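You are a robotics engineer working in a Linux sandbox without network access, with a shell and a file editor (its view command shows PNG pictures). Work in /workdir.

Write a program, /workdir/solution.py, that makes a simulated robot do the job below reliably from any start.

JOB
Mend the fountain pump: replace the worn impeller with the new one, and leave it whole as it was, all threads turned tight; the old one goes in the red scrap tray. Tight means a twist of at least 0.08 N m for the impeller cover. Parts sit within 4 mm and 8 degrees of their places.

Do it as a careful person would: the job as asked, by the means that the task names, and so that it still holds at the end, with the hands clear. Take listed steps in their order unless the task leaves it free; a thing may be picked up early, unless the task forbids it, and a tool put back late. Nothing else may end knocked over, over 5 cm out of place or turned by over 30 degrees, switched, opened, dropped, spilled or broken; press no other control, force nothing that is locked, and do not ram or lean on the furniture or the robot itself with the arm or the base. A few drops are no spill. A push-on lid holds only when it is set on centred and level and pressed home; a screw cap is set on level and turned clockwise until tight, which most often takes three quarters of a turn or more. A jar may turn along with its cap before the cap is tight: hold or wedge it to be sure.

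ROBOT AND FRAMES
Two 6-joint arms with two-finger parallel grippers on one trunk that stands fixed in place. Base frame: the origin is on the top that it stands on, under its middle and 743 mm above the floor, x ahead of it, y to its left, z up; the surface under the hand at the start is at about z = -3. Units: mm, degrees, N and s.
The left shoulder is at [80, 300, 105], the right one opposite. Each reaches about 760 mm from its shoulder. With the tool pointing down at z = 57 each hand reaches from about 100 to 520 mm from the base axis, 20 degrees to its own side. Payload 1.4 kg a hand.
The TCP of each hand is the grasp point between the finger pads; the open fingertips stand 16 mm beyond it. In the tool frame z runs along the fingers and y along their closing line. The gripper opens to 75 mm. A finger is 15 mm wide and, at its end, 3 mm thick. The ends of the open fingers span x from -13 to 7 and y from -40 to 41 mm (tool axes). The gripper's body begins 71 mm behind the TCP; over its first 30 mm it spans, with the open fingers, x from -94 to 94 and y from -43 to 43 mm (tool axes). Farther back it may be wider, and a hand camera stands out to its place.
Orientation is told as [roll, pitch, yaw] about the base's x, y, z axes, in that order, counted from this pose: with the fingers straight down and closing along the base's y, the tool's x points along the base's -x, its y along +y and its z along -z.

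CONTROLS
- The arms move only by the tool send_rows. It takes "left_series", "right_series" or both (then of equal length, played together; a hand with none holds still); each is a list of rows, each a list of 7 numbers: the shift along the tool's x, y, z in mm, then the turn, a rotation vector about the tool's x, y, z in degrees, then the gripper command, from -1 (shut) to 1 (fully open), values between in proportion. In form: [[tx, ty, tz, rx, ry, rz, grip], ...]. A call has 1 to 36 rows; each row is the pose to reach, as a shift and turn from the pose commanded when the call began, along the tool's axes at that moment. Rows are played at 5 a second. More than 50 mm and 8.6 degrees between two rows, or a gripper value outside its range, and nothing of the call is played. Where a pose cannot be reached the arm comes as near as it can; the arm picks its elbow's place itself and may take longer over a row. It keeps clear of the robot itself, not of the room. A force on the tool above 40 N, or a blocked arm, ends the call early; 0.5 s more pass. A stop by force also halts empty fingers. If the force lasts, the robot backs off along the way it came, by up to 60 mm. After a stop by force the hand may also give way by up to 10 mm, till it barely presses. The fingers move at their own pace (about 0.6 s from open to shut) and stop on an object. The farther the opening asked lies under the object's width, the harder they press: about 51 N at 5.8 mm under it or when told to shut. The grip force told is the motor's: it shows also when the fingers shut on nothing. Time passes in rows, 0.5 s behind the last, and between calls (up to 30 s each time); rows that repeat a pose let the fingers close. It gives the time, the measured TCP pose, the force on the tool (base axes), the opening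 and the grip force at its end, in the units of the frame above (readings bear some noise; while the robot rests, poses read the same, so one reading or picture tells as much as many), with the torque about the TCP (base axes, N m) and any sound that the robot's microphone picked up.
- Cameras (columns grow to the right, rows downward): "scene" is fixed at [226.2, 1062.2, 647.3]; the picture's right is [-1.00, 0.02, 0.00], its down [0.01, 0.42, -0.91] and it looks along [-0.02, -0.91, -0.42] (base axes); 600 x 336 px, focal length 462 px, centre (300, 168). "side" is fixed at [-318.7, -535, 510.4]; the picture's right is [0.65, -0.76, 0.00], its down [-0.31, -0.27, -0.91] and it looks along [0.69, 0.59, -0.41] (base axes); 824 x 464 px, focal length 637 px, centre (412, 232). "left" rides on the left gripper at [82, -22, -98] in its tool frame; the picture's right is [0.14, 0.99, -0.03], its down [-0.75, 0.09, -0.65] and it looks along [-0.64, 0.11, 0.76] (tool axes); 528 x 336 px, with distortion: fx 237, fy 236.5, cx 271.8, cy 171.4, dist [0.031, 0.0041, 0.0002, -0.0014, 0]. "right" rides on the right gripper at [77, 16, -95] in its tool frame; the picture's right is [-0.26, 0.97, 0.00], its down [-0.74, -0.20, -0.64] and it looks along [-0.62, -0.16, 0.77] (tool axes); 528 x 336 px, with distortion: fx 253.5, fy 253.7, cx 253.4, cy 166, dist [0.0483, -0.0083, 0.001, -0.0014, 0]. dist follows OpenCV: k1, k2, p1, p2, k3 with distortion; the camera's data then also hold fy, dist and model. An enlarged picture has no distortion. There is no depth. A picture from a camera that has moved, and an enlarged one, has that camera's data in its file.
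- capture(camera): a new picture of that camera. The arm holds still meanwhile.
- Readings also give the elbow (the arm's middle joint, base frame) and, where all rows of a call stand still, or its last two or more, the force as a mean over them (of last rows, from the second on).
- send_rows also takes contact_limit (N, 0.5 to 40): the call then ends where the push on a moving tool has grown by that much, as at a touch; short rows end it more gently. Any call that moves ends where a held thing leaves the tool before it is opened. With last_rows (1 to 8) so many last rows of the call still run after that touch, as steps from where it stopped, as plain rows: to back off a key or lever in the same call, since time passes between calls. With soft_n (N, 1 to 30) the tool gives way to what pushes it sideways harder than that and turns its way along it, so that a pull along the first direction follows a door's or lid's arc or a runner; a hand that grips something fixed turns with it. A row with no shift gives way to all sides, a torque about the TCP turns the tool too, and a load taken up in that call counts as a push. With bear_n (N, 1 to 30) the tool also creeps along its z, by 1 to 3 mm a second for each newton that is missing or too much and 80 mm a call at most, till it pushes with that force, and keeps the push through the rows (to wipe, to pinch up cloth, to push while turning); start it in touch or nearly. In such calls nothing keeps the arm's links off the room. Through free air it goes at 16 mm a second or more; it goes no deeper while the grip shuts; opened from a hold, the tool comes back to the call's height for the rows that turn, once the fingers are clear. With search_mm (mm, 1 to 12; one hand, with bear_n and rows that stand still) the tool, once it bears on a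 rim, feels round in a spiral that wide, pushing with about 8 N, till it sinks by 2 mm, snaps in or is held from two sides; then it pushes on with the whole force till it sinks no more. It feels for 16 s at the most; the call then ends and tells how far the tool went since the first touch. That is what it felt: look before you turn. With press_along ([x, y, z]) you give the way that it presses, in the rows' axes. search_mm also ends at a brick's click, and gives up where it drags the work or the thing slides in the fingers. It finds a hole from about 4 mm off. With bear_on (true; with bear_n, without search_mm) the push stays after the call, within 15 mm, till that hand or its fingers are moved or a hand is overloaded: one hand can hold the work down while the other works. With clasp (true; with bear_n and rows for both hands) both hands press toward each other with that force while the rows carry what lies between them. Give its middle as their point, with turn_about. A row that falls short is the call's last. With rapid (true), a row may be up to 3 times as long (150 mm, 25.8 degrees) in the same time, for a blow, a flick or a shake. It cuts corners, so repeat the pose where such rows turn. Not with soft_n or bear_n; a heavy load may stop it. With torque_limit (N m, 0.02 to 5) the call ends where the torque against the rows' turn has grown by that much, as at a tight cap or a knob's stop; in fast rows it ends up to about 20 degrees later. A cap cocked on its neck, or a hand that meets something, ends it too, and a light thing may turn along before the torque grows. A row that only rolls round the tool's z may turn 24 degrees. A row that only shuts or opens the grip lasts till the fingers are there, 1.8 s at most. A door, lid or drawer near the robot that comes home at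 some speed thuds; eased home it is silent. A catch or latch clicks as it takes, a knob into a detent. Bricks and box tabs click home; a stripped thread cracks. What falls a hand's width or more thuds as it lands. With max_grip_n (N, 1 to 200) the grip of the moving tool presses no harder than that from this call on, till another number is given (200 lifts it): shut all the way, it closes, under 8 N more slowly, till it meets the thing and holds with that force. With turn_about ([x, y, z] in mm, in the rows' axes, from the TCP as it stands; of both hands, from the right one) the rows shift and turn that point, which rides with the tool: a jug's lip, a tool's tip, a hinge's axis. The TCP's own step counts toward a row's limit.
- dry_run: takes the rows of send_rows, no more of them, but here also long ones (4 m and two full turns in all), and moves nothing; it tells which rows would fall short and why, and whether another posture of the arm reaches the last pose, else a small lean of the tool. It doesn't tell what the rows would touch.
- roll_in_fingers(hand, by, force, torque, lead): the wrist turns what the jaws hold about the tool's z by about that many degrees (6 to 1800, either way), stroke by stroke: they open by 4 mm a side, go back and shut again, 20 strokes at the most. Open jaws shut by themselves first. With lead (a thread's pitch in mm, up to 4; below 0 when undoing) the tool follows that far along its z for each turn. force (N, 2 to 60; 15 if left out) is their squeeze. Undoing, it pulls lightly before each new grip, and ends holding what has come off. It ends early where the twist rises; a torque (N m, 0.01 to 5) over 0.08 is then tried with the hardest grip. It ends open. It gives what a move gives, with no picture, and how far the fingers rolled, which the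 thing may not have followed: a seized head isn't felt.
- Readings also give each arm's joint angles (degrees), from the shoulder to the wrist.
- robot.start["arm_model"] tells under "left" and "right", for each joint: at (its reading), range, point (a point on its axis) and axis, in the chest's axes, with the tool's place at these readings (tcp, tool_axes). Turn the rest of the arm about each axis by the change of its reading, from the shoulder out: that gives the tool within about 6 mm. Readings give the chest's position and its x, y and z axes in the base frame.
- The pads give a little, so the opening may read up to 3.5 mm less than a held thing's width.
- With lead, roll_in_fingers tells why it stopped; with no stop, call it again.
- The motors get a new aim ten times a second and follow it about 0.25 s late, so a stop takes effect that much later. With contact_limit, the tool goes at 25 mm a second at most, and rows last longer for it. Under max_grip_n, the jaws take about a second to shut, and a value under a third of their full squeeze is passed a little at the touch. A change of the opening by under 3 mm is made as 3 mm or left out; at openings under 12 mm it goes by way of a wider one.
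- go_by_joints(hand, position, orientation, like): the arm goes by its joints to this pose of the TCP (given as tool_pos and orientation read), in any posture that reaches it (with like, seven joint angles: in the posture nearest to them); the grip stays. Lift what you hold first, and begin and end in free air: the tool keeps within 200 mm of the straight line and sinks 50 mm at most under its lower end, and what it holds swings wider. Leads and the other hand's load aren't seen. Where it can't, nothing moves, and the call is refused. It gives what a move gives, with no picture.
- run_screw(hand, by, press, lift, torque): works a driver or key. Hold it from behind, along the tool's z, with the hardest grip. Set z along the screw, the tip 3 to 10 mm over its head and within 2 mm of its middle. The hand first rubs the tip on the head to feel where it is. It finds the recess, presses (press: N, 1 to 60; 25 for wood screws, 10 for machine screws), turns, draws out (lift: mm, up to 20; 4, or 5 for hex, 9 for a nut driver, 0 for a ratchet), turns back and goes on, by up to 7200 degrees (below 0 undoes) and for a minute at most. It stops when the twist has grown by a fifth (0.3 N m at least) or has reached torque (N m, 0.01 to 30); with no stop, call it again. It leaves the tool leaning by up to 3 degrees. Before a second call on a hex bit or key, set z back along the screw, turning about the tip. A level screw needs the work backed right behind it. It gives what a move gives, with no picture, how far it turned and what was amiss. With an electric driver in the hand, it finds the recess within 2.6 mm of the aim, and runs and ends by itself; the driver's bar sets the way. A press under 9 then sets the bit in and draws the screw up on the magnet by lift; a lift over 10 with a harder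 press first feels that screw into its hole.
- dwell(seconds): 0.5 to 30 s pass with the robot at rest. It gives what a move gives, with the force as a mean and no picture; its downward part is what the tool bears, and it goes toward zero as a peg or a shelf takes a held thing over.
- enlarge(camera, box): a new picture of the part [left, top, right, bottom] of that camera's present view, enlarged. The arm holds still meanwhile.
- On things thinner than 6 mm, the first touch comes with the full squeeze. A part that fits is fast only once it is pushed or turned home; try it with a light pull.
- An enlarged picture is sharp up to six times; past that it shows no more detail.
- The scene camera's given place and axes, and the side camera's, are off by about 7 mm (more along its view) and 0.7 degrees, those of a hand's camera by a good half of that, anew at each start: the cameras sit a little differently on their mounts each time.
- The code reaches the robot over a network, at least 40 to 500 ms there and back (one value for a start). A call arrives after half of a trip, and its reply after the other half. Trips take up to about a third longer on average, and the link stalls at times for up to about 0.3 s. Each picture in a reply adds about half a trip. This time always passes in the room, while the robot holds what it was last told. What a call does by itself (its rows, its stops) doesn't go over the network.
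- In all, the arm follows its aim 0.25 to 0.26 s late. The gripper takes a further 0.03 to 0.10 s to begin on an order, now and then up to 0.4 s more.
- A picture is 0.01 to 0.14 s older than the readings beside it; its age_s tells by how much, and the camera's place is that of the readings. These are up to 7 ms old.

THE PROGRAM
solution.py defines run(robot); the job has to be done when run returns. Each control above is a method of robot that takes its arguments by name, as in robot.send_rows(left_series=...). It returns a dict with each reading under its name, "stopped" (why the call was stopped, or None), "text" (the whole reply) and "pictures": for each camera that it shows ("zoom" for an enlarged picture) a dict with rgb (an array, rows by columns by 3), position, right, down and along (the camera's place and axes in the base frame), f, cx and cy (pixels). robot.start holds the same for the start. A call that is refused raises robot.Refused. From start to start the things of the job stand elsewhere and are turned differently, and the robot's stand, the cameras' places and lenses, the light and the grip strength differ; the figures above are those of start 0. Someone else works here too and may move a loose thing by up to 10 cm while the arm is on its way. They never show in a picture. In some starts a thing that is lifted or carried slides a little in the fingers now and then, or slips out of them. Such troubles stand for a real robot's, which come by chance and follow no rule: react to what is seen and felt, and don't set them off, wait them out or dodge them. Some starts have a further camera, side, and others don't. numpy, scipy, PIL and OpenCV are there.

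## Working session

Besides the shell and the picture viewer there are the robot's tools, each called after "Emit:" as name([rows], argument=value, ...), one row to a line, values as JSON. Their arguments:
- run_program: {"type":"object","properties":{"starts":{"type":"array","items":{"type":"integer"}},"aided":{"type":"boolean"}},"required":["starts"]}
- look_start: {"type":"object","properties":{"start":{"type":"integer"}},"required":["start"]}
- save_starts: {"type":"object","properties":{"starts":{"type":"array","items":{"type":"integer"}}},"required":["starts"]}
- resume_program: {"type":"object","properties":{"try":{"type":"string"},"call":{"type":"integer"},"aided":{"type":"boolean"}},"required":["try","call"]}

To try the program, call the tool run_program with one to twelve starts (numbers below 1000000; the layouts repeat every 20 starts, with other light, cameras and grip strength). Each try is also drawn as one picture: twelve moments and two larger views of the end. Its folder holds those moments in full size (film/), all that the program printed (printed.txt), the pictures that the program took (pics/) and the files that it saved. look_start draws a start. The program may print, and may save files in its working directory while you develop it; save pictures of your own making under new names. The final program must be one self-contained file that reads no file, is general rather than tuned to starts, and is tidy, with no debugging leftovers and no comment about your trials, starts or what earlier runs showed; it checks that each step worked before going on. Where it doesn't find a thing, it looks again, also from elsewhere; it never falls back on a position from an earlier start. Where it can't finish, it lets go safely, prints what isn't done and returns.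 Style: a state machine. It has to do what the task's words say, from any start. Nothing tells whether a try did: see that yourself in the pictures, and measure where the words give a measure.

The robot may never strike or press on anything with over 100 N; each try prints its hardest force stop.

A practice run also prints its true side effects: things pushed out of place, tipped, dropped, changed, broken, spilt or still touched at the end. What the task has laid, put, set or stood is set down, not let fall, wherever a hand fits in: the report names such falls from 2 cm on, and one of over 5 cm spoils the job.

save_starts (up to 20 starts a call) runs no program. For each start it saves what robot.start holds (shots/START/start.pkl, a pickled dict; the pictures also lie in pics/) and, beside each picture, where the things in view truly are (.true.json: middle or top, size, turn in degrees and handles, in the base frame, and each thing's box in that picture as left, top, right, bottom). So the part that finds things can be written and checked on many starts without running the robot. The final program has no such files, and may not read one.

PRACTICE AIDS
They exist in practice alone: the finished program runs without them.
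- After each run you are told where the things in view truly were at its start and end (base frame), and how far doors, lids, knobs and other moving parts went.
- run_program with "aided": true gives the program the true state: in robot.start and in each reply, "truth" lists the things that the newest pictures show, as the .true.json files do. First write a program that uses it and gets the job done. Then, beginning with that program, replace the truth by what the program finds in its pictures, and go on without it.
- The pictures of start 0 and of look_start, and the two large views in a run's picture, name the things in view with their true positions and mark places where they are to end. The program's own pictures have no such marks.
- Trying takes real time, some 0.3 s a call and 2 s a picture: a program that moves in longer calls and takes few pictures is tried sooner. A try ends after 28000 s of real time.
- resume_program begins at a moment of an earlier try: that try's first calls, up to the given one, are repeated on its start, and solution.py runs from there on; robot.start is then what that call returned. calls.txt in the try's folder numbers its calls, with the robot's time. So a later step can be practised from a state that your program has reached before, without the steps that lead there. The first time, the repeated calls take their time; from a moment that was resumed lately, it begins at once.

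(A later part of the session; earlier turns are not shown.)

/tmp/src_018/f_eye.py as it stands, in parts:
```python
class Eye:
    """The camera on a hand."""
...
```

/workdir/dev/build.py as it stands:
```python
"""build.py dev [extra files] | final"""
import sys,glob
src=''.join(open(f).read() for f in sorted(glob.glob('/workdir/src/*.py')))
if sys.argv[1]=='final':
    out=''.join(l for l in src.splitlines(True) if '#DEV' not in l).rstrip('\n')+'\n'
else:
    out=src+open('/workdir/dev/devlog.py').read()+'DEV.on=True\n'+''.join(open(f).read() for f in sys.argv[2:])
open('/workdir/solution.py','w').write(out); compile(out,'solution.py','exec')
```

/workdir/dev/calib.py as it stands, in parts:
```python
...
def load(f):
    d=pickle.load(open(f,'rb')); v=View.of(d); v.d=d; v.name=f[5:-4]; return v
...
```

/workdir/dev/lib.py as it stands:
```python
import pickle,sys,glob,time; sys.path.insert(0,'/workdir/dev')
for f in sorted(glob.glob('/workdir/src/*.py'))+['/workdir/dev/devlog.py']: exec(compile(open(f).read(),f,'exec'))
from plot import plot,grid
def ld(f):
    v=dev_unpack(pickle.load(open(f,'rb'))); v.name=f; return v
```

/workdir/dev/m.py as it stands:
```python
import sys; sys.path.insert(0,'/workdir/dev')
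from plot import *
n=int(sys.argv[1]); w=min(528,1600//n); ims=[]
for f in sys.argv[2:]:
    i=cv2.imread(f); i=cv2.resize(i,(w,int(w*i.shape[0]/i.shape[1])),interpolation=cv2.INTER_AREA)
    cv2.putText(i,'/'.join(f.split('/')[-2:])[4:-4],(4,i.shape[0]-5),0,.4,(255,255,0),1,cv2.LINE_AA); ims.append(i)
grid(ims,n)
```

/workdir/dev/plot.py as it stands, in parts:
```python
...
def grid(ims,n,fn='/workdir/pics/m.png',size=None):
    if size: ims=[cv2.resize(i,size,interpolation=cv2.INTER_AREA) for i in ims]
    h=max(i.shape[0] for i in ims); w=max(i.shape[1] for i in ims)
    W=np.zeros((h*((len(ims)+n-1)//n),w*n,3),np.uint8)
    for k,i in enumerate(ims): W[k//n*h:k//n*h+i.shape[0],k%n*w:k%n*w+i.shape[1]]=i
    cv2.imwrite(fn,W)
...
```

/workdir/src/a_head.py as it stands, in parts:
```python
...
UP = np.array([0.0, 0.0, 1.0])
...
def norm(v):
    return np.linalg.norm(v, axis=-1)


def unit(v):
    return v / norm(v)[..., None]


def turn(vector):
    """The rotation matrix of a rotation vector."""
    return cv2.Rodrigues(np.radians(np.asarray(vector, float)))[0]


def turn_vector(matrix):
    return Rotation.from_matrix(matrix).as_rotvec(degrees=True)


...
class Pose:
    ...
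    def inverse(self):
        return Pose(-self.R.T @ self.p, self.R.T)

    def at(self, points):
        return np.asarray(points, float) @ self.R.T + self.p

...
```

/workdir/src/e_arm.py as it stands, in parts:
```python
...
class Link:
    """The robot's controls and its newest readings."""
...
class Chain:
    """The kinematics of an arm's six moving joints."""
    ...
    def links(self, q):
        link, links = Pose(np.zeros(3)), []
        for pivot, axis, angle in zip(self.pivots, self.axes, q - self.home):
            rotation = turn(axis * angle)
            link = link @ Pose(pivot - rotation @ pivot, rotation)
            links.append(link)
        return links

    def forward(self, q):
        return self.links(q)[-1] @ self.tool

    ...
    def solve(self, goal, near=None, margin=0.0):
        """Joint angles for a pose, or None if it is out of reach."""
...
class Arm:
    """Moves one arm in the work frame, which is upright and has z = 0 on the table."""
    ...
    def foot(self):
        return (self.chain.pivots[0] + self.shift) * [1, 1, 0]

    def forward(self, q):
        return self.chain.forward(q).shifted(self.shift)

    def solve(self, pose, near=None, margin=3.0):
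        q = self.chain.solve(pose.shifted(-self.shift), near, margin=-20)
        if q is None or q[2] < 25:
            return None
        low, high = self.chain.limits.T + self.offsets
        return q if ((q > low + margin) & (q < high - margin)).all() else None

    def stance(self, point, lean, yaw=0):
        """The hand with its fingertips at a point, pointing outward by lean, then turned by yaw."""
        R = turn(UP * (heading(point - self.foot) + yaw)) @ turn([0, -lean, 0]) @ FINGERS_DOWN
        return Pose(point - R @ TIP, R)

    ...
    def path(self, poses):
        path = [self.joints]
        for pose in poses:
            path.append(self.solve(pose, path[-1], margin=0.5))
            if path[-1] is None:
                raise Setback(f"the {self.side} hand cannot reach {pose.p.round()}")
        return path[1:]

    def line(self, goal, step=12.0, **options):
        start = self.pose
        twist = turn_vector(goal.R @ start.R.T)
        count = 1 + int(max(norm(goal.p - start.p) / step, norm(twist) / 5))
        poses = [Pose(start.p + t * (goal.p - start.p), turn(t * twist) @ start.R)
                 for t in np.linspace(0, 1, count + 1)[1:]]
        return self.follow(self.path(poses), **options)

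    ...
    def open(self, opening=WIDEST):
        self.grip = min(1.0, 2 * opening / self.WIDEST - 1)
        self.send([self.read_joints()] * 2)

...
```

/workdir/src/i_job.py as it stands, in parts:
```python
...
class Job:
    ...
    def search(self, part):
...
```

```bash
cd /workdir; cp -r src /tmp/src_020; cat > dev/review.py <<'E'
import sys,glob,re,numpy as np
for d in sorted(glob.glob(f'/workdir/runs/{sys.argv[1]}_*'),key=lambda d:int(d.split('start')[1])):
    L=open(d+'/log.txt').read().split('\n'); st=''; low=[]; o=[]
    for l in L:
        w=l.replace('[',' ').replace(']',' ').split()
        if len(w)<3 or w[0]=='~': continue
        if w[1]=='STATE': st=w[2]
        elif w[1]=='fit' and st!='survey' and float(w[4])<.4: low.append(f"{w[0]}{w[2].split('_')[-1]}:{w[4][1:]}")
        elif w[1]=='tight': o.append(f'tight {w[2]}>{w[-2]},{w[-1]}')
        elif w[1]=='TROUBLE': o.append(l.strip()[:110])
        elif w[1]=='threaded' and float(w[4])>-6: o.append(f'{w[0]} thread {w[2:5]}')
        elif w[1]=='seated' and (float(w[-2])>1.2 or float(w[-1])>2.2): o.append(' '.join(w))
        elif w[1]=='pull' and 2.5<float(w[3])<8: o.append(' '.join(w))
        elif w[1]=='spot' and float(w[-1])<.95: o.append(' '.join(w))
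        elif w[1]=='down' and abs(float(w[-1]))>6: o.append(' '.join(w))
    print(d.split('start')[1],'searches',len(glob.glob(d+'/v*search.jpg')),'|',' ; '.join(o)[:int(sys.argv[2]) if sys.argv[2:] else 400],'| low',len(low),*low[:8])
E
python3 dev/review.py 020; python3 dev/m.py 5 $(ls runs/020_start46/f*tray.jpg | sed -n '1~4p' | head -10)
```

```text
41 searches 9 | tight 0.09>0.26,0.39 | low 6 356bush:.0 360bush:.0 506cover:.23 507bush:.0 510cover:.22 511bush:.0
42 searches 7 | 149 pull 10 7.39 ; tight 0.07>0.33,0.42 | low 2 333bush:.0 337bush:.0
43 searches 4 | tight 0.06>0.19,0.36 | low 6 312bush:.0 316bush:.0 443cover:.0 444bush:.0 448cover:.0 449bush:.0
44 searches 6 | tight 0.07>0.26,0.44 | low 2 331bush:.0 336bush:.0
46 searches 28 | 191 spot 290. -300. 0. 0.89 ; 225 down 0.62 0.4 29.43 ; 268 TROUBLE Setback('the scrap tray is nowhere to be seen') check_scrapped:1625 find:1499 search:1480 ; tight 0.07>0.23,0.38 | low 116 230tray:.01 236tray:.18 236tray:.18 236tray:.2 240tray:.3 265tray:.15 265tray:.17 265tray:.16
47 searches 4 | 198 down -0.43 0.26 -6.32 ; tight 0.08>0.23,0.4 | low 5 313bush:.0 316bush:.0 455cover:.37 459cover:.27 460bush:.0
49 searches 5 | tight 0.09>0.33,0.39 | low 5 320bush:.0 328bush:.0 342cover:.36 483cover:.39 485cover:.39
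50 searches 5 | tight 0.08>0.26,0.37 | low 6 337bush:.0 342bush:.0 477cover:.24 478bush:.0 482cover:.3 483bush:.0
52 searches 10 | tight 0.09>0.24,0.4 | low 5 344bush:.0 349bush:.0 485cover:.29 486bush:.0 491cover:.39
53 searches 6 | tight 0.09>0.24,0.42 | low 7 204tray:.24 342bush:.0 345bush:.0 478cover:.0 479bush:.0 481cover:.0 482bush:.0
56 searches 5 | 265 seated new impeller 0.76 -0.8 -0.39 1.71 0.47 ; tight 0.07>0.26,0.38 | low 3 336bush:.0 339bush:.0 470cover:.36
58 searches 4 | tight 0.08>0.33,0.39 | low 6 212shaft:.38 302bush:.0 307bush:.0 445cover:.34 450cover:.21 451bush:.0
```

View /workdir/pics/m.png

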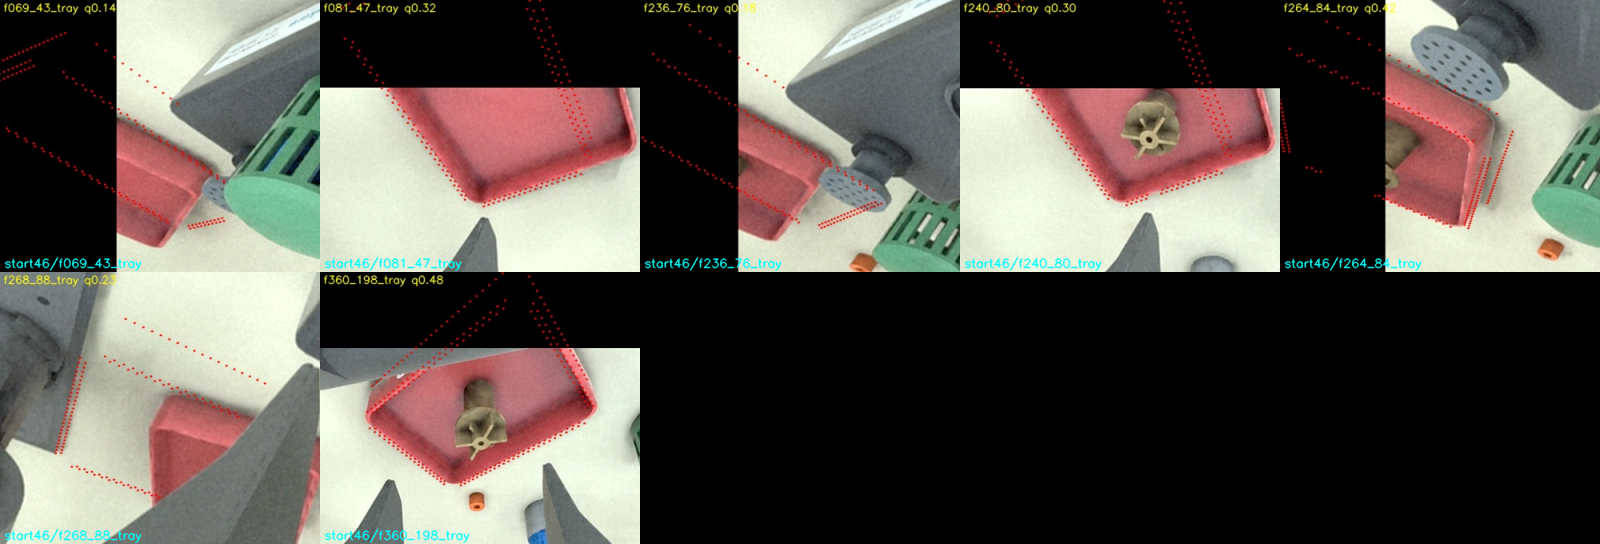

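```bash
cd /workdir && awk '{n=($1=="~")?$2:$1} n>=214 && n<=232' runs/020_start46/log.txt | cut -c1-260; grep -h TEXT runs/020_*/log.txt | sed 's/[0-9.]\+/N/g' | cut -c1-200 | sort | uniq -c | sort -rn | head; grep -E "STATE|down" runs/020_start46/log.txt | awk '$1>200 && $1<380' | cut -c1-80;  python3 dev/m.py 4 $(ls runs/020_start46/f2[123]*.jpg | sed -n '2,5p')
```

```text
  214   shut on worn impeller 32.0 hand moved [-0.  -0.1  0. ]
  214 STATE lift worn impeller t 423.1 cpu 72
  217    fit f217_72_worn q 0.6 at [225.95 -31.93 101.44] d [-0.59  1.29 -0.3 ] tilt [ 0.93 -0.89]
  217 STATE scrap worn impeller t 428.1 cpu 73
~ 219     missed [-0.33 -0.2   0.06 -0.08 -0.23  0.09]
  220    fit f220_73_tray q 0.65 at [ 203.67 -347.93   -1.1 ] d [ 0.3  -3.91  0.11] tilt [ 0.04 -0.07]
~ 221     missed [ 0.27 -0.22 -0.03 -0.11  0.2   0.14]
  222    fit f222_74_worn q 0.56 at [ 204.86 -347.63   33.78] d [0.22 0.54 0.2 ] tilt [-0.43  0.1 ]
  223    TEXT ["right hand out of reach, approached as far as the arm can: row 1 (row 1: the arm would meet the robot's body; short by 8.0 mm and 1.0 degrees)"]
~ 223     missed [ 0.22 -0.41 -4.68  4.94 -0.01  0.15]
  224    TEXT ["right hand out of reach, approached as far as the arm can: row 2 (row 2: the arm would meet the robot's body; short by 5.0 mm and 1.0 degrees)"]
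~ 224    lower 0 [ 0.68  0.5  54.45] F [-0.4, -0.4, 2.9]
  225    TEXT ["right hand out of reach, approached as far as the arm can: row 3 (row 3: the arm would meet the robot's body; short by 3.0 mm and 0.0 degrees)"]
~ 225    lower 2 [ 0.57  0.4  54.45] F [1.8, 1.4, 0.8]
  225   down [ 0.62  0.4  29.43]
~ 228     missed [-0.13 -0.   -1.93  1.43 -0.07  0.06]
  228 STATE check_scrapped worn impeller t 452.2 cpu 74
  229    TEXT ["right hand out of reach, approached as far as the arm can: row 8 (row 8: the arm would meet the robot's body; short by 6.0 mm and 1.0 degrees)"]
~ 229     missed [ 2.65 15.02 -5.25 -4.19  0.83  2.56]
  230    fit f230_75_tray q 0.01 at [ 190.36 -331.46   -1.45] d [-13.31  16.47  -0.35] tilt [ 0.01 -0.  ]
~ 231     missed [-1.15  0.52  0.29 -0.08 -0.06 -0.15]
     12   N    TEXT ['heard: snap']
     12   N    TEXT ['heard: pop']
      7   N    TEXT ["right hand out of reach, approached as far as the arm can: row N (row N: the arm would meet the robot's body; short by N mm and N degrees)"]
  204 STATE advance shaft bush t 401.3 cpu 70
  204 STATE locate worn impeller t 401.3 cpu 70
  206 STATE grip worn impeller t 408.9 cpu 71
  214 STATE lift worn impeller t 423.1 cpu 72
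  217 STATE scrap worn impeller t 428.1 cpu 73
  225   down [ 0.62  0.4  29.43]
  228 STATE check_scrapped worn impeller t 452.2 cpu 74
  268 STATE recover worn impeller t 525.2 cpu 84
  270 STATE locate worn impeller t 528.7 cpu 84
  331 STATE grip worn impeller t 709.1 cpu 224
  343 STATE lift worn impeller t 725.0 cpu 225
  346 STATE scrap worn impeller t 728.1 cpu 226
  355   down [1.57 0.46 0.88]
  358 STATE check_scrapped worn impeller t 747.3 cpu 227
  361 STATE advance worn impeller t 750.0 cpu 228
  361 STATE locate new impeller t 750.0 cpu 228
  364 STATE grip new impeller t 759.4 cpu 229
  373 STATE lift new impeller t 773.0 cpu 230
  376 STATE put_on new impeller t 776.3 cpu 230
```

View /workdir/pics/m.png

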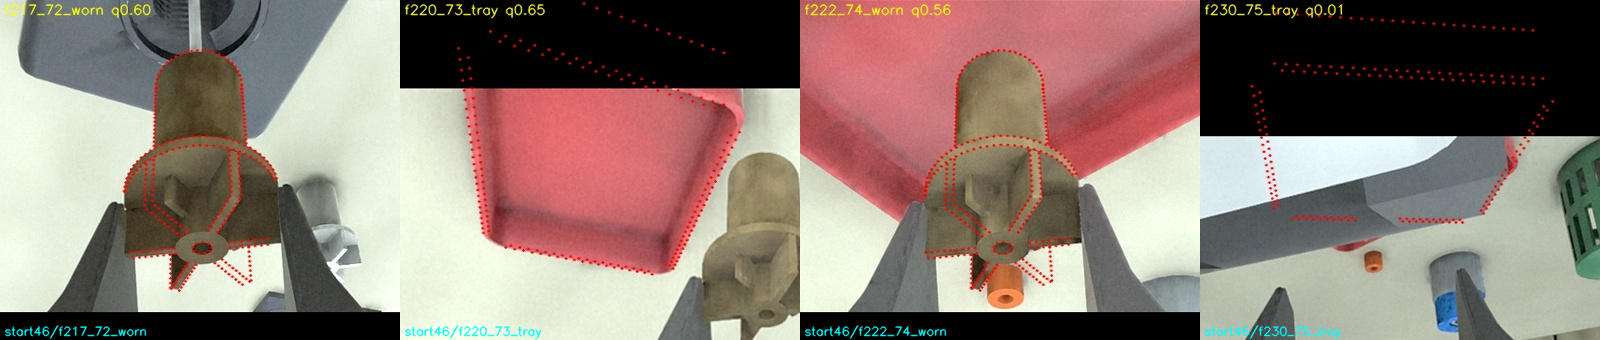

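```bash
cd /workdir && cat > dev/x2.py <<'E'

def run(robot):
    import pickle
    link=Link(robot); rng=np.random.default_rng(0); out=[]
    for side in('left','right'):
        arm=Arm(link,side); eye=Eye(arm); arm.line(arm.stance(arm.foot+[300,0,130],15))
        while sum(o[0]==side for o in out)<450:
            a=rng.uniform([90,-15,5,-10,-110],[270,75,200,50,110])
            if rng.random()<.4: a[4]*=.3
            pose=arm.stance(arm.foot+turn(-np.sign(arm.foot[1])*a[1]*UP)@[a[0],0,a[2]],a[3],a[4]); q=arm.solve(pose)
            if q is None: continue
            s=arm.chain.forward(arm.aim).inverse@pose
            r=robot.dry_run(**{side+'_series':[np.r_[s.p,turn_vector(s.R),1].tolist()]})
            out.append((side,a,q,r['text'],eye.lens.camera.p))
    pickle.dump((out,robot.start['arm_model'],robot.start['chest position']),open('dry.pkl','wb'))
E
python3 dev/build.py dev dev/x2.py
```

```text
(no output)
```

Emit:
run_program(starts=[6,13], aided=true)

```text
start 6: the program crashed; ended at 28 s after 451 calls; force stops 0; side effects: none; picture: runs/021_start6/film.png
truly, at the start (base frame, mm): new impeller middle [118.0, 95.0, 21.0], turned -32.0 degrees; foam ring middle [229.0, -26.0, 110.0], turned -93.0 degrees; impeller cover middle [229.0, -26.0, 91.0], turned -93.0 degrees; strainer cage middle [229.0, -26.0, 97.0], turned -93.0 degrees; scrap tray middle [208.0, -336.0, 10.0], turned -77.0 degrees; pump leaflet middle [488.0, 45.0, 129.0], turned -101.0 degrees; pump motor middle [227.0, -62.0, 45.0], turned -93.0 degrees
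truly, at the end (base frame, mm): new impeller middle [118.0, 95.0, 21.0], turned -32.0 degrees; foam ring middle [229.0, -26.0, 110.0], turned -93.0 degrees; impeller cover middle [229.0, -26.0, 91.0], turned -93.0 degrees; strainer cage middle [229.0, -26.0, 97.0], turned -93.0 degrees; scrap tray middle [208.0, -336.0, 10.0], turned -77.0 degrees; pump leaflet middle [488.0, 45.0, 129.0], turned -101.0 degrees; pump motor middle [227.0, -62.0, 45.0], turned -93.0 degrees
Traceback (most recent call last):
  File "solution.py", line 1777, in run
    arm=Arm(link,side); eye=Eye(arm); arm.line(arm.stance(arm.foot+[300,0,130],15))
                            ~~~^^^^^
  File "solution.py", line 775, in __init__
    self.lens = View.of(arm.link.readings["pictures"][arm.side])
                        ~~~~~~~~~~~~~~~~~~~~~~~~~~~~~^^^^^^^^^^
KeyError: 'right'

start 13: the program crashed; ended at 23 s after 451 calls; force stops 0; side effects: none; picture: runs/021_start13/film.png
truly, at the start (base frame, mm): new impeller middle [365.0, -68.0, 19.0], turned -173.0 degrees; foam ring middle [292.0, 50.0, 108.0], turned -98.0 degrees; impeller cover middle [292.0, 50.0, 88.0], turned -98.0 degrees; strainer cage middle [292.0, 50.0, 94.0], turned -98.0 degrees; red scrap tray top [298.0, -222.0, -2.0], turned -110.0 degrees; scrap tray middle [298.0, -222.0, 8.0], turned -110.0 degrees; pump motor middle [287.0, 15.0, 42.0], turned -98.0 degrees; pump leaflet middle [577.0, -32.0, 126.0], turned -88.0 degrees
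truly, at the end (base frame, mm): new impeller middle [365.0, -68.0, 19.0], turned -173.0 degrees; foam ring middle [292.0, 50.0, 108.0], turned -98.0 degrees; impeller cover middle [292.0, 50.0, 88.0], turned -98.0 degrees; strainer cage middle [292.0, 50.0, 94.0], turned -98.0 degrees; red scrap tray top [298.0, -222.0, -2.0], turned -110.0 degrees; scrap tray middle [298.0, -222.0, 8.0], turned -110.0 degrees; pump motor middle [287.0, 15.0, 42.0], turned -98.0 degrees; pump leaflet middle [577.0, -32.0, 126.0], turned -88.0 degrees
Traceback (most recent call last):
  File "solution.py", line 1777, in run
    arm=Arm(link,side); eye=Eye(arm); arm.line(arm.stance(arm.foot+[300,0,130],15))
                            ~~~^^^^^
  File "solution.py", line 775, in __init__
    self.lens = View.of(arm.link.readings["pictures"][arm.side])
                        ~~~~~~~~~~~~~~~~~~~~~~~~~~~~~^^^^^^^^^^
KeyError: 'right'
```

```bash
cd /workdir && python3 - <<'E'
s=open('dev/x2.py').read()
s=s.replace("for side in('left','right'):\n        arm=Arm(link,side); eye=Eye(arm);","for eye in [Eye(Arm(link,side)) for side in('left','right')]:\n        arm=eye.arm; side=arm.side;")
open('dev/x2.py','w').write(s)
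E
python3 dev/build.py dev dev/x2.py
```

```text
(no output)
```

Emit:
run_program(starts=[6,13], aided=true)

```text
start 6: the program ran to its end; ended at 55 s after 902 calls; force stops 0; side effects: none; picture: runs/022_start6/film.png
truly, at the start (base frame, mm): new impeller middle [118.0, 95.0, 21.0], turned -32.0 degrees; foam ring middle [229.0, -26.0, 110.0], turned -93.0 degrees; impeller cover middle [229.0, -26.0, 91.0], turned -93.0 degrees; strainer cage middle [229.0, -26.0, 97.0], turned -93.0 degrees; scrap tray middle [208.0, -336.0, 10.0], turned -77.0 degrees; pump leaflet middle [488.0, 45.0, 129.0], turned -101.0 degrees; pump motor middle [227.0, -62.0, 45.0], turned -93.0 degrees
truly, at the end (base frame, mm): new impeller middle [118.0, 95.0, 21.0], turned -32.0 degrees; foam ring middle [229.0, -26.0, 110.0], turned -93.0 degrees; impeller cover middle [229.0, -26.0, 91.0], turned -93.0 degrees; strainer cage middle [229.0, -26.0, 97.0], turned -93.0 degrees; scrap tray middle [208.0, -336.0, 10.0], turned -77.0 degrees; pump leaflet middle [488.0, 45.0, 129.0], turned -101.0 degrees; pump motor middle [227.0, -62.0, 45.0], turned -93.0 degrees

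start 13: the program ran to its end; ended at 46 s after 902 calls; force stops 0; side effects: none; picture: runs/022_start13/film.png
truly, at the start (base frame, mm): new impeller middle [365.0, -68.0, 19.0], turned -173.0 degrees; foam ring middle [292.0, 50.0, 108.0], turned -98.0 degrees; impeller cover middle [292.0, 50.0, 88.0], turned -98.0 degrees; strainer cage middle [292.0, 50.0, 94.0], turned -98.0 degrees; red scrap tray top [298.0, -222.0, -2.0], turned -110.0 degrees; scrap tray middle [298.0, -222.0, 8.0], turned -110.0 degrees; pump motor middle [287.0, 15.0, 42.0], turned -98.0 degrees; pump leaflet middle [577.0, -32.0, 126.0], turned -88.0 degrees
truly, at the end (base frame, mm): new impeller middle [365.0, -68.0, 19.0], turned -173.0 degrees; foam ring middle [292.0, 50.0, 108.0], turned -98.0 degrees; impeller cover middle [292.0, 50.0, 88.0], turned -98.0 degrees; strainer cage middle [292.0, 50.0, 94.0], turned -98.0 degrees; red scrap tray top [298.0, -222.0, -2.0], turned -110.0 degrees; scrap tray middle [298.0, -222.0, 8.0], turned -110.0 degrees; pump motor middle [287.0, 15.0, 42.0], turned -98.0 degrees; pump leaflet middle [577.0, -32.0, 126.0], turned -88.0 degrees
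```

```bash
cd /workdir && cat > /tmp/a.py <<'E'
import sys; sys.path.insert(0,'/workdir/dev')
from lib import *
import re,collections
C=collections.Counter(); ims=[]; D=[]
for s in(6,13):
    out,model,chest=pickle.load(open(f'runs/022_start{s}/dry.pkl','rb'))
    for side in('left','right'):
        ch=Chain(model[side],np.array(chest)); im=np.full((700,400,3),255,np.uint8)
        for sd,a,q,text,cam in out:
            if sd!=side: continue
            C[re.sub(r'[\d.]+','N',text)[:150]]+=1
            L=ch.links(q); T=L[-1]@ch.tool; bad='body' in text or 'itself' in text
            ax=unit(ch.pivots[2]-ch.pivots[1]); n=np.cross([0,1,0],ax)
            U=L[1]@Pose(ch.pivots[1],np.array([n,np.cross(ax,n),ax]).T); c=U.inverse.at(T.at(cam))
            D.append((bad,a,q,U.inverse@T,(L[0]@Pose(ch.pivots[0]*[1,1,0])).inverse@T,cam,T,text))
            if abs(c[1])<50: cv2.circle(im,(int(100+2*c[0]),int(600-2*c[2])),3,(0,0,255) if bad else (0,160,0),-1)
        cv2.line(im,(100,600),(100,70),0); ims.append(im); print(cam)
print(ch.pivots,C.most_common(8)); grid(ims,4)
pickle.dump([(b,a,q,(U.p,U.R),(B.p,B.R),cam,(T.p,T.R),t) for b,a,q,U,B,cam,T,t in D],open('/tmp/D.pkl','wb'))
E
python3 /tmp/a.py
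```

```text
[ 77.35  21.22 -93.38]
[ 77.35  21.22 -93.38]
[ 83.7   20.77 -95.41]
[ 83.7   20.77 -95.41]
[[  60.1 -300.1   64.1]
 [  80.1 -299.9  105. ]
 [ 195.7 -298.8  342.4]
 [ 447.3 -296.5  360.5]
 [ 485.1 -296.1  285.6]
 [ 444.8 -296.1  251.2]] [('every row is in reach', 1415), ("left hand would fall short: row N (row N: the arm would meet the robot's body; short by N mm and N degrees; no clear posture reaches the last pose fro", 215), ("right hand would fall short: row N (row N: the arm would meet the robot's body; short by N mm and N degrees; no clear posture reaches the last pose fr", 154), ("right hand would fall short: row N (row N: the arm would meet the robot's body; short by N mm and N degrees; another posture of the arm reaches the la", 9), ("left hand would fall short: row N (row N: the arm would meet the robot's body; short by N mm and N degrees; another posture of the arm reaches the las", 7)]
```

View /workdir/pics/m.png

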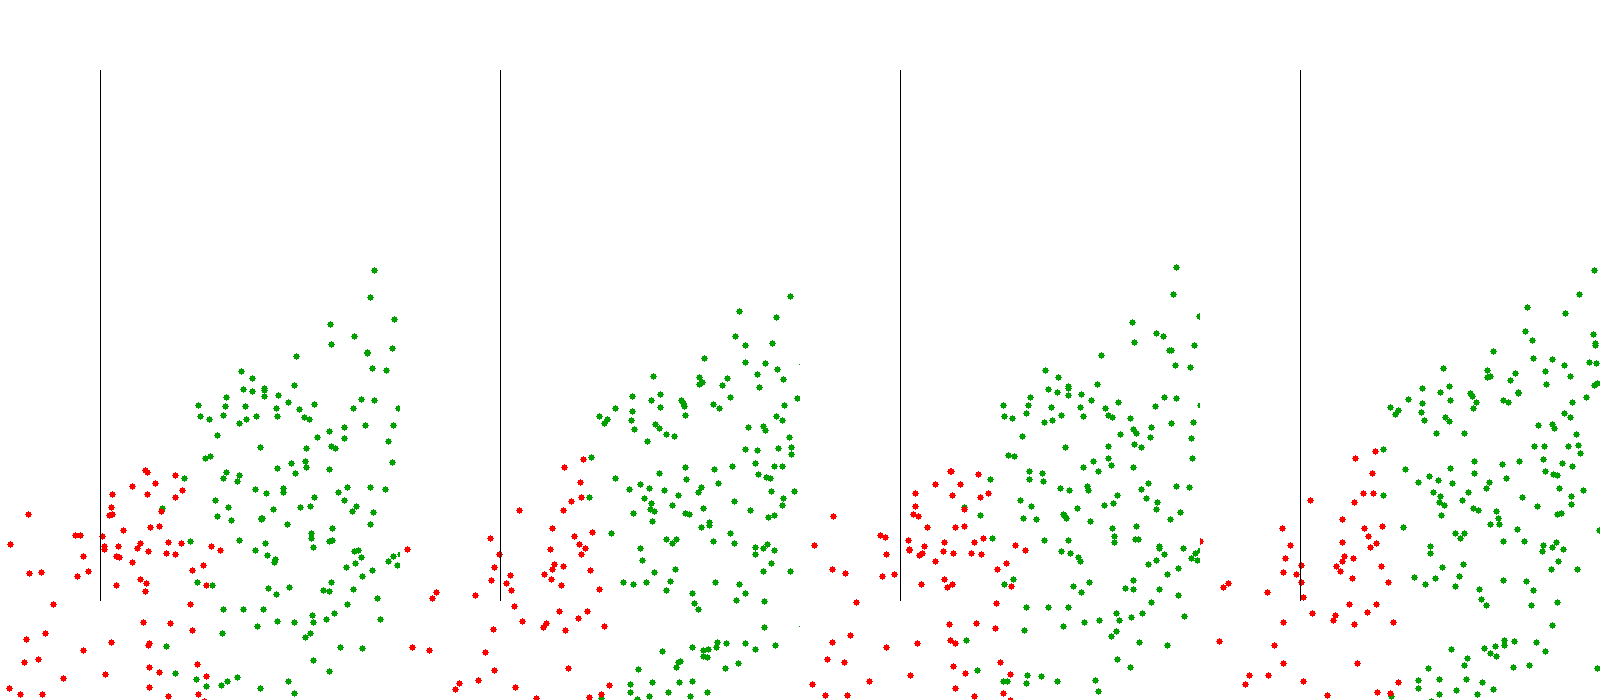

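```bash
cd /workdir && cat > /tmp/a.py <<'E'
import sys; sys.path.insert(0,'/workdir/dev')
from lib import *
D=pickle.load(open('/tmp/D.pkl','rb')); bad=np.array([d[0] for d in D])
def seg(p,a,b):
    t=np.clip((p-a)@(b-a)/((b-a)@(b-a)),0,1); return norm(p-a-t[...,None]*(b-a))
def dist(pt):
    o=[]
    for d in D:
        P=np.array([pt,np.array(pt)*[1,-1,1]],float) if pt else d[5][None]
        o.append((seg(Pose(*d[3]).at(P),np.zeros(3),264*UP).min(),seg(Pose(*d[4]).at(P),np.zeros(3),np.array([20,0,105.])).min()))
    return np.array(o).min(1)
cam=dist(None)
for r in range(40,90,5): print(r,(bad&(cam>r)).sum(),(~bad&(cam<r)).sum(),end=' | ')
best=[]
for pt in product((-90,-45,0,50),(0,45,90),(-150,-85,-40,15)):
    x=dist(pt)
    for r0 in(55,60,65,70):
      for r in range(30,110,3):
        p=(cam<r0)|(x<r); best.append((10*(bad&~p).sum()+(~bad&p).sum(),int((bad&~p).sum()),r0,pt,r))
best.sort(); print(); print(best[:6]); _,_,r0,pt,r=best[0]; x=dist(pt)
for i in np.where(bad&(cam>r0)&(x>r))[0][:14]: print(D[i][1].round(),round(cam[i]),round(x[i]),D[i][7][:5],D[i][7][75:105])
E
python3 /tmp/a.py
```

```text
40 245 0 | 45 217 0 | 50 180 4 | 55 146 14 | 60 131 21 | 65 111 43 | 70 90 68 | 75 81 117 | 80 76 161 | 85 72 209 | 
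[(np.int64(185), 6, 70, (0, 45, -85), 93), (np.int64(195), 6, 70, (0, 45, -85), 96), (np.int64(205), 6, 70, (0, 45, -85), 99), (np.int64(211), 10, 70, (0, 45, -85), 90), (np.int64(211), 11, 70, (0, 45, -85), 87), (np.int64(214), 6, 70, (0, 45, -85), 102)]
[214.  20.  31.  33.   2.] 71 145 left  dy; short by 14.0 mm and 2.0 d
[211.  53.  26.  27. -19.] 75 137 left  dy; short by 30.0 mm and 8.0 d
[237.  71.  53.  47.  -2.] 94 150 right ody; short by 129.0 mm and 30.
[214.  20.  31.  33.   2.] 70 145 left  dy; short by 13.0 mm and 2.0 d
[211.  53.  26.  27. -19.] 77 137 left  dy; short by 29.0 mm and 8.0 d
[237.  71.  53.  47.  -2.] 89 150 right ody; short by 132.0 mm and 31.
```

```bash
cd /workdir && cat > /tmp/a.py <<'E'
import sys; sys.path.insert(0,'/workdir/dev')
from lib import *
from scipy.optimize import minimize
D=pickle.load(open('/tmp/D.pkl','rb')); bad=np.array([d[0] for d in D]); A=np.array([d[1] for d in D])
Up,UR,Bp,BR=[np.array([d[i][j] for d in D]) for i in(3,4) for j in(0,1)]; C=np.array([d[5] for d in D])
def seg(p,a,b):
    t=np.clip((p-a)@(b-a)/((b-a)@(b-a)),0,1); return norm(p-a-t[...,None]*(b-a))
def dist(P,e):
    P=P+0*C; return np.minimum(seg(Up+np.einsum('nij,nj->ni',UR,P),np.zeros(3),264*UP),seg(Bp+np.einsum('nij,nj->ni',BR,P),np.zeros(3),np.array([20,0,105.]))-e)
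def gap(x): return np.min([dist(C,x[0])-x[1]]+[dist(x[k:k+3]*[1,s,1],x[0])-x[k+3] for k in range(2,len(x),4) for s in(1,-1)],0)
def loss(x): g=gap(x)/4; return np.logaddexp(0,np.where(bad,g,-g)).sum()
for x0 in([0,50,0,45,-85,70],[0,50,100,0,-130,50,-40,80,-85,40],[0,50,0,45,-85,70,50,0,-150,50]):
    r=minimize(loss,np.array(x0,float),method='Powell'); g=gap(r.x); print(r.x.round(),round(r.fun),[(m,int((bad&(g>m)).sum()),int((~bad&(g<m)).sum())) for m in(0,5,10,15,20)])
for i in np.argsort(-g*bad)[:8]: print(A[i].round(),round(g[i]),D[i][7][:5],D[i][7][75:105])
m=abs(A[:,4])<20
for lean in range(-10,50,10): k=m&(A[:,3]>lean)&(A[:,3]<lean+10); print(lean,[A[k&bad&(A[:,2]>z)&(A[:,2]<z+50),0].max(initial=0).round() for z in(0,50,100,150)])
E
python3 /tmp/a.py
```

```text
[ 20.  48. -30.  29. -78.  80.] 139 [(0, 28, 24), (5, 8, 55), (10, 6, 96), (15, 6, 150), (20, 3, 207)]
[  19.   49.   18.   32. -179.   63.  -14.   47.  -61.   56.] 122 [(0, 24, 20), (5, 10, 56), (10, 6, 98), (15, 4, 159), (20, 3, 210)]
[  18.   50.  -17.   43.  -63.   61.   15.   32. -181.   67.] 122 [(0, 22, 21), (5, 8, 57), (10, 6, 97), (15, 4, 157), (20, 3, 209)]
[141.  54.   8.  -2. -53.] 23 left  dy; short by 5.0 mm and 2.0 de
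[139.  69.  10.   1. -57.] 21 left  dy; short by 40.0 mm and 17.0 
[139.  69.  10.   1. -57.] 21 left  dy; short by 40.0 mm and 17.0 
[141.  54.   8.  -2. -53.] 20 left  dy; short by 5.0 mm and 2.0 de
[237.  71.  53.  47.  -2.] 13 right ody; short by 129.0 mm and 30.
[237.  71.  53.  47.  -2.] 13 right ody; short by 132.0 mm and 31.
[211.  53.  26.  27. -19.] 9 left  dy; short by 29.0 mm and 8.0 d
[211.  53.  26.  27. -19.] 7 left  dy; short by 30.0 mm and 8.0 d
-10 [np.float64(143.0), np.float64(0.0), np.float64(0.0), np.float64(0.0)]
0 [np.float64(142.0), np.float64(126.0), np.float64(0.0), np.float64(0.0)]
10 [np.float64(166.0), np.float64(144.0), np.float64(0.0), np.float64(0.0)]
20 [np.float64(211.0), np.float64(170.0), np.float64(145.0), np.float64(0.0)]
30 [np.float64(215.0), np.float64(217.0), np.float64(175.0), np.float64(0.0)]
40 [np.float64(208.0), np.float64(237.0), np.float64(191.0), np.float64(0.0)]
```

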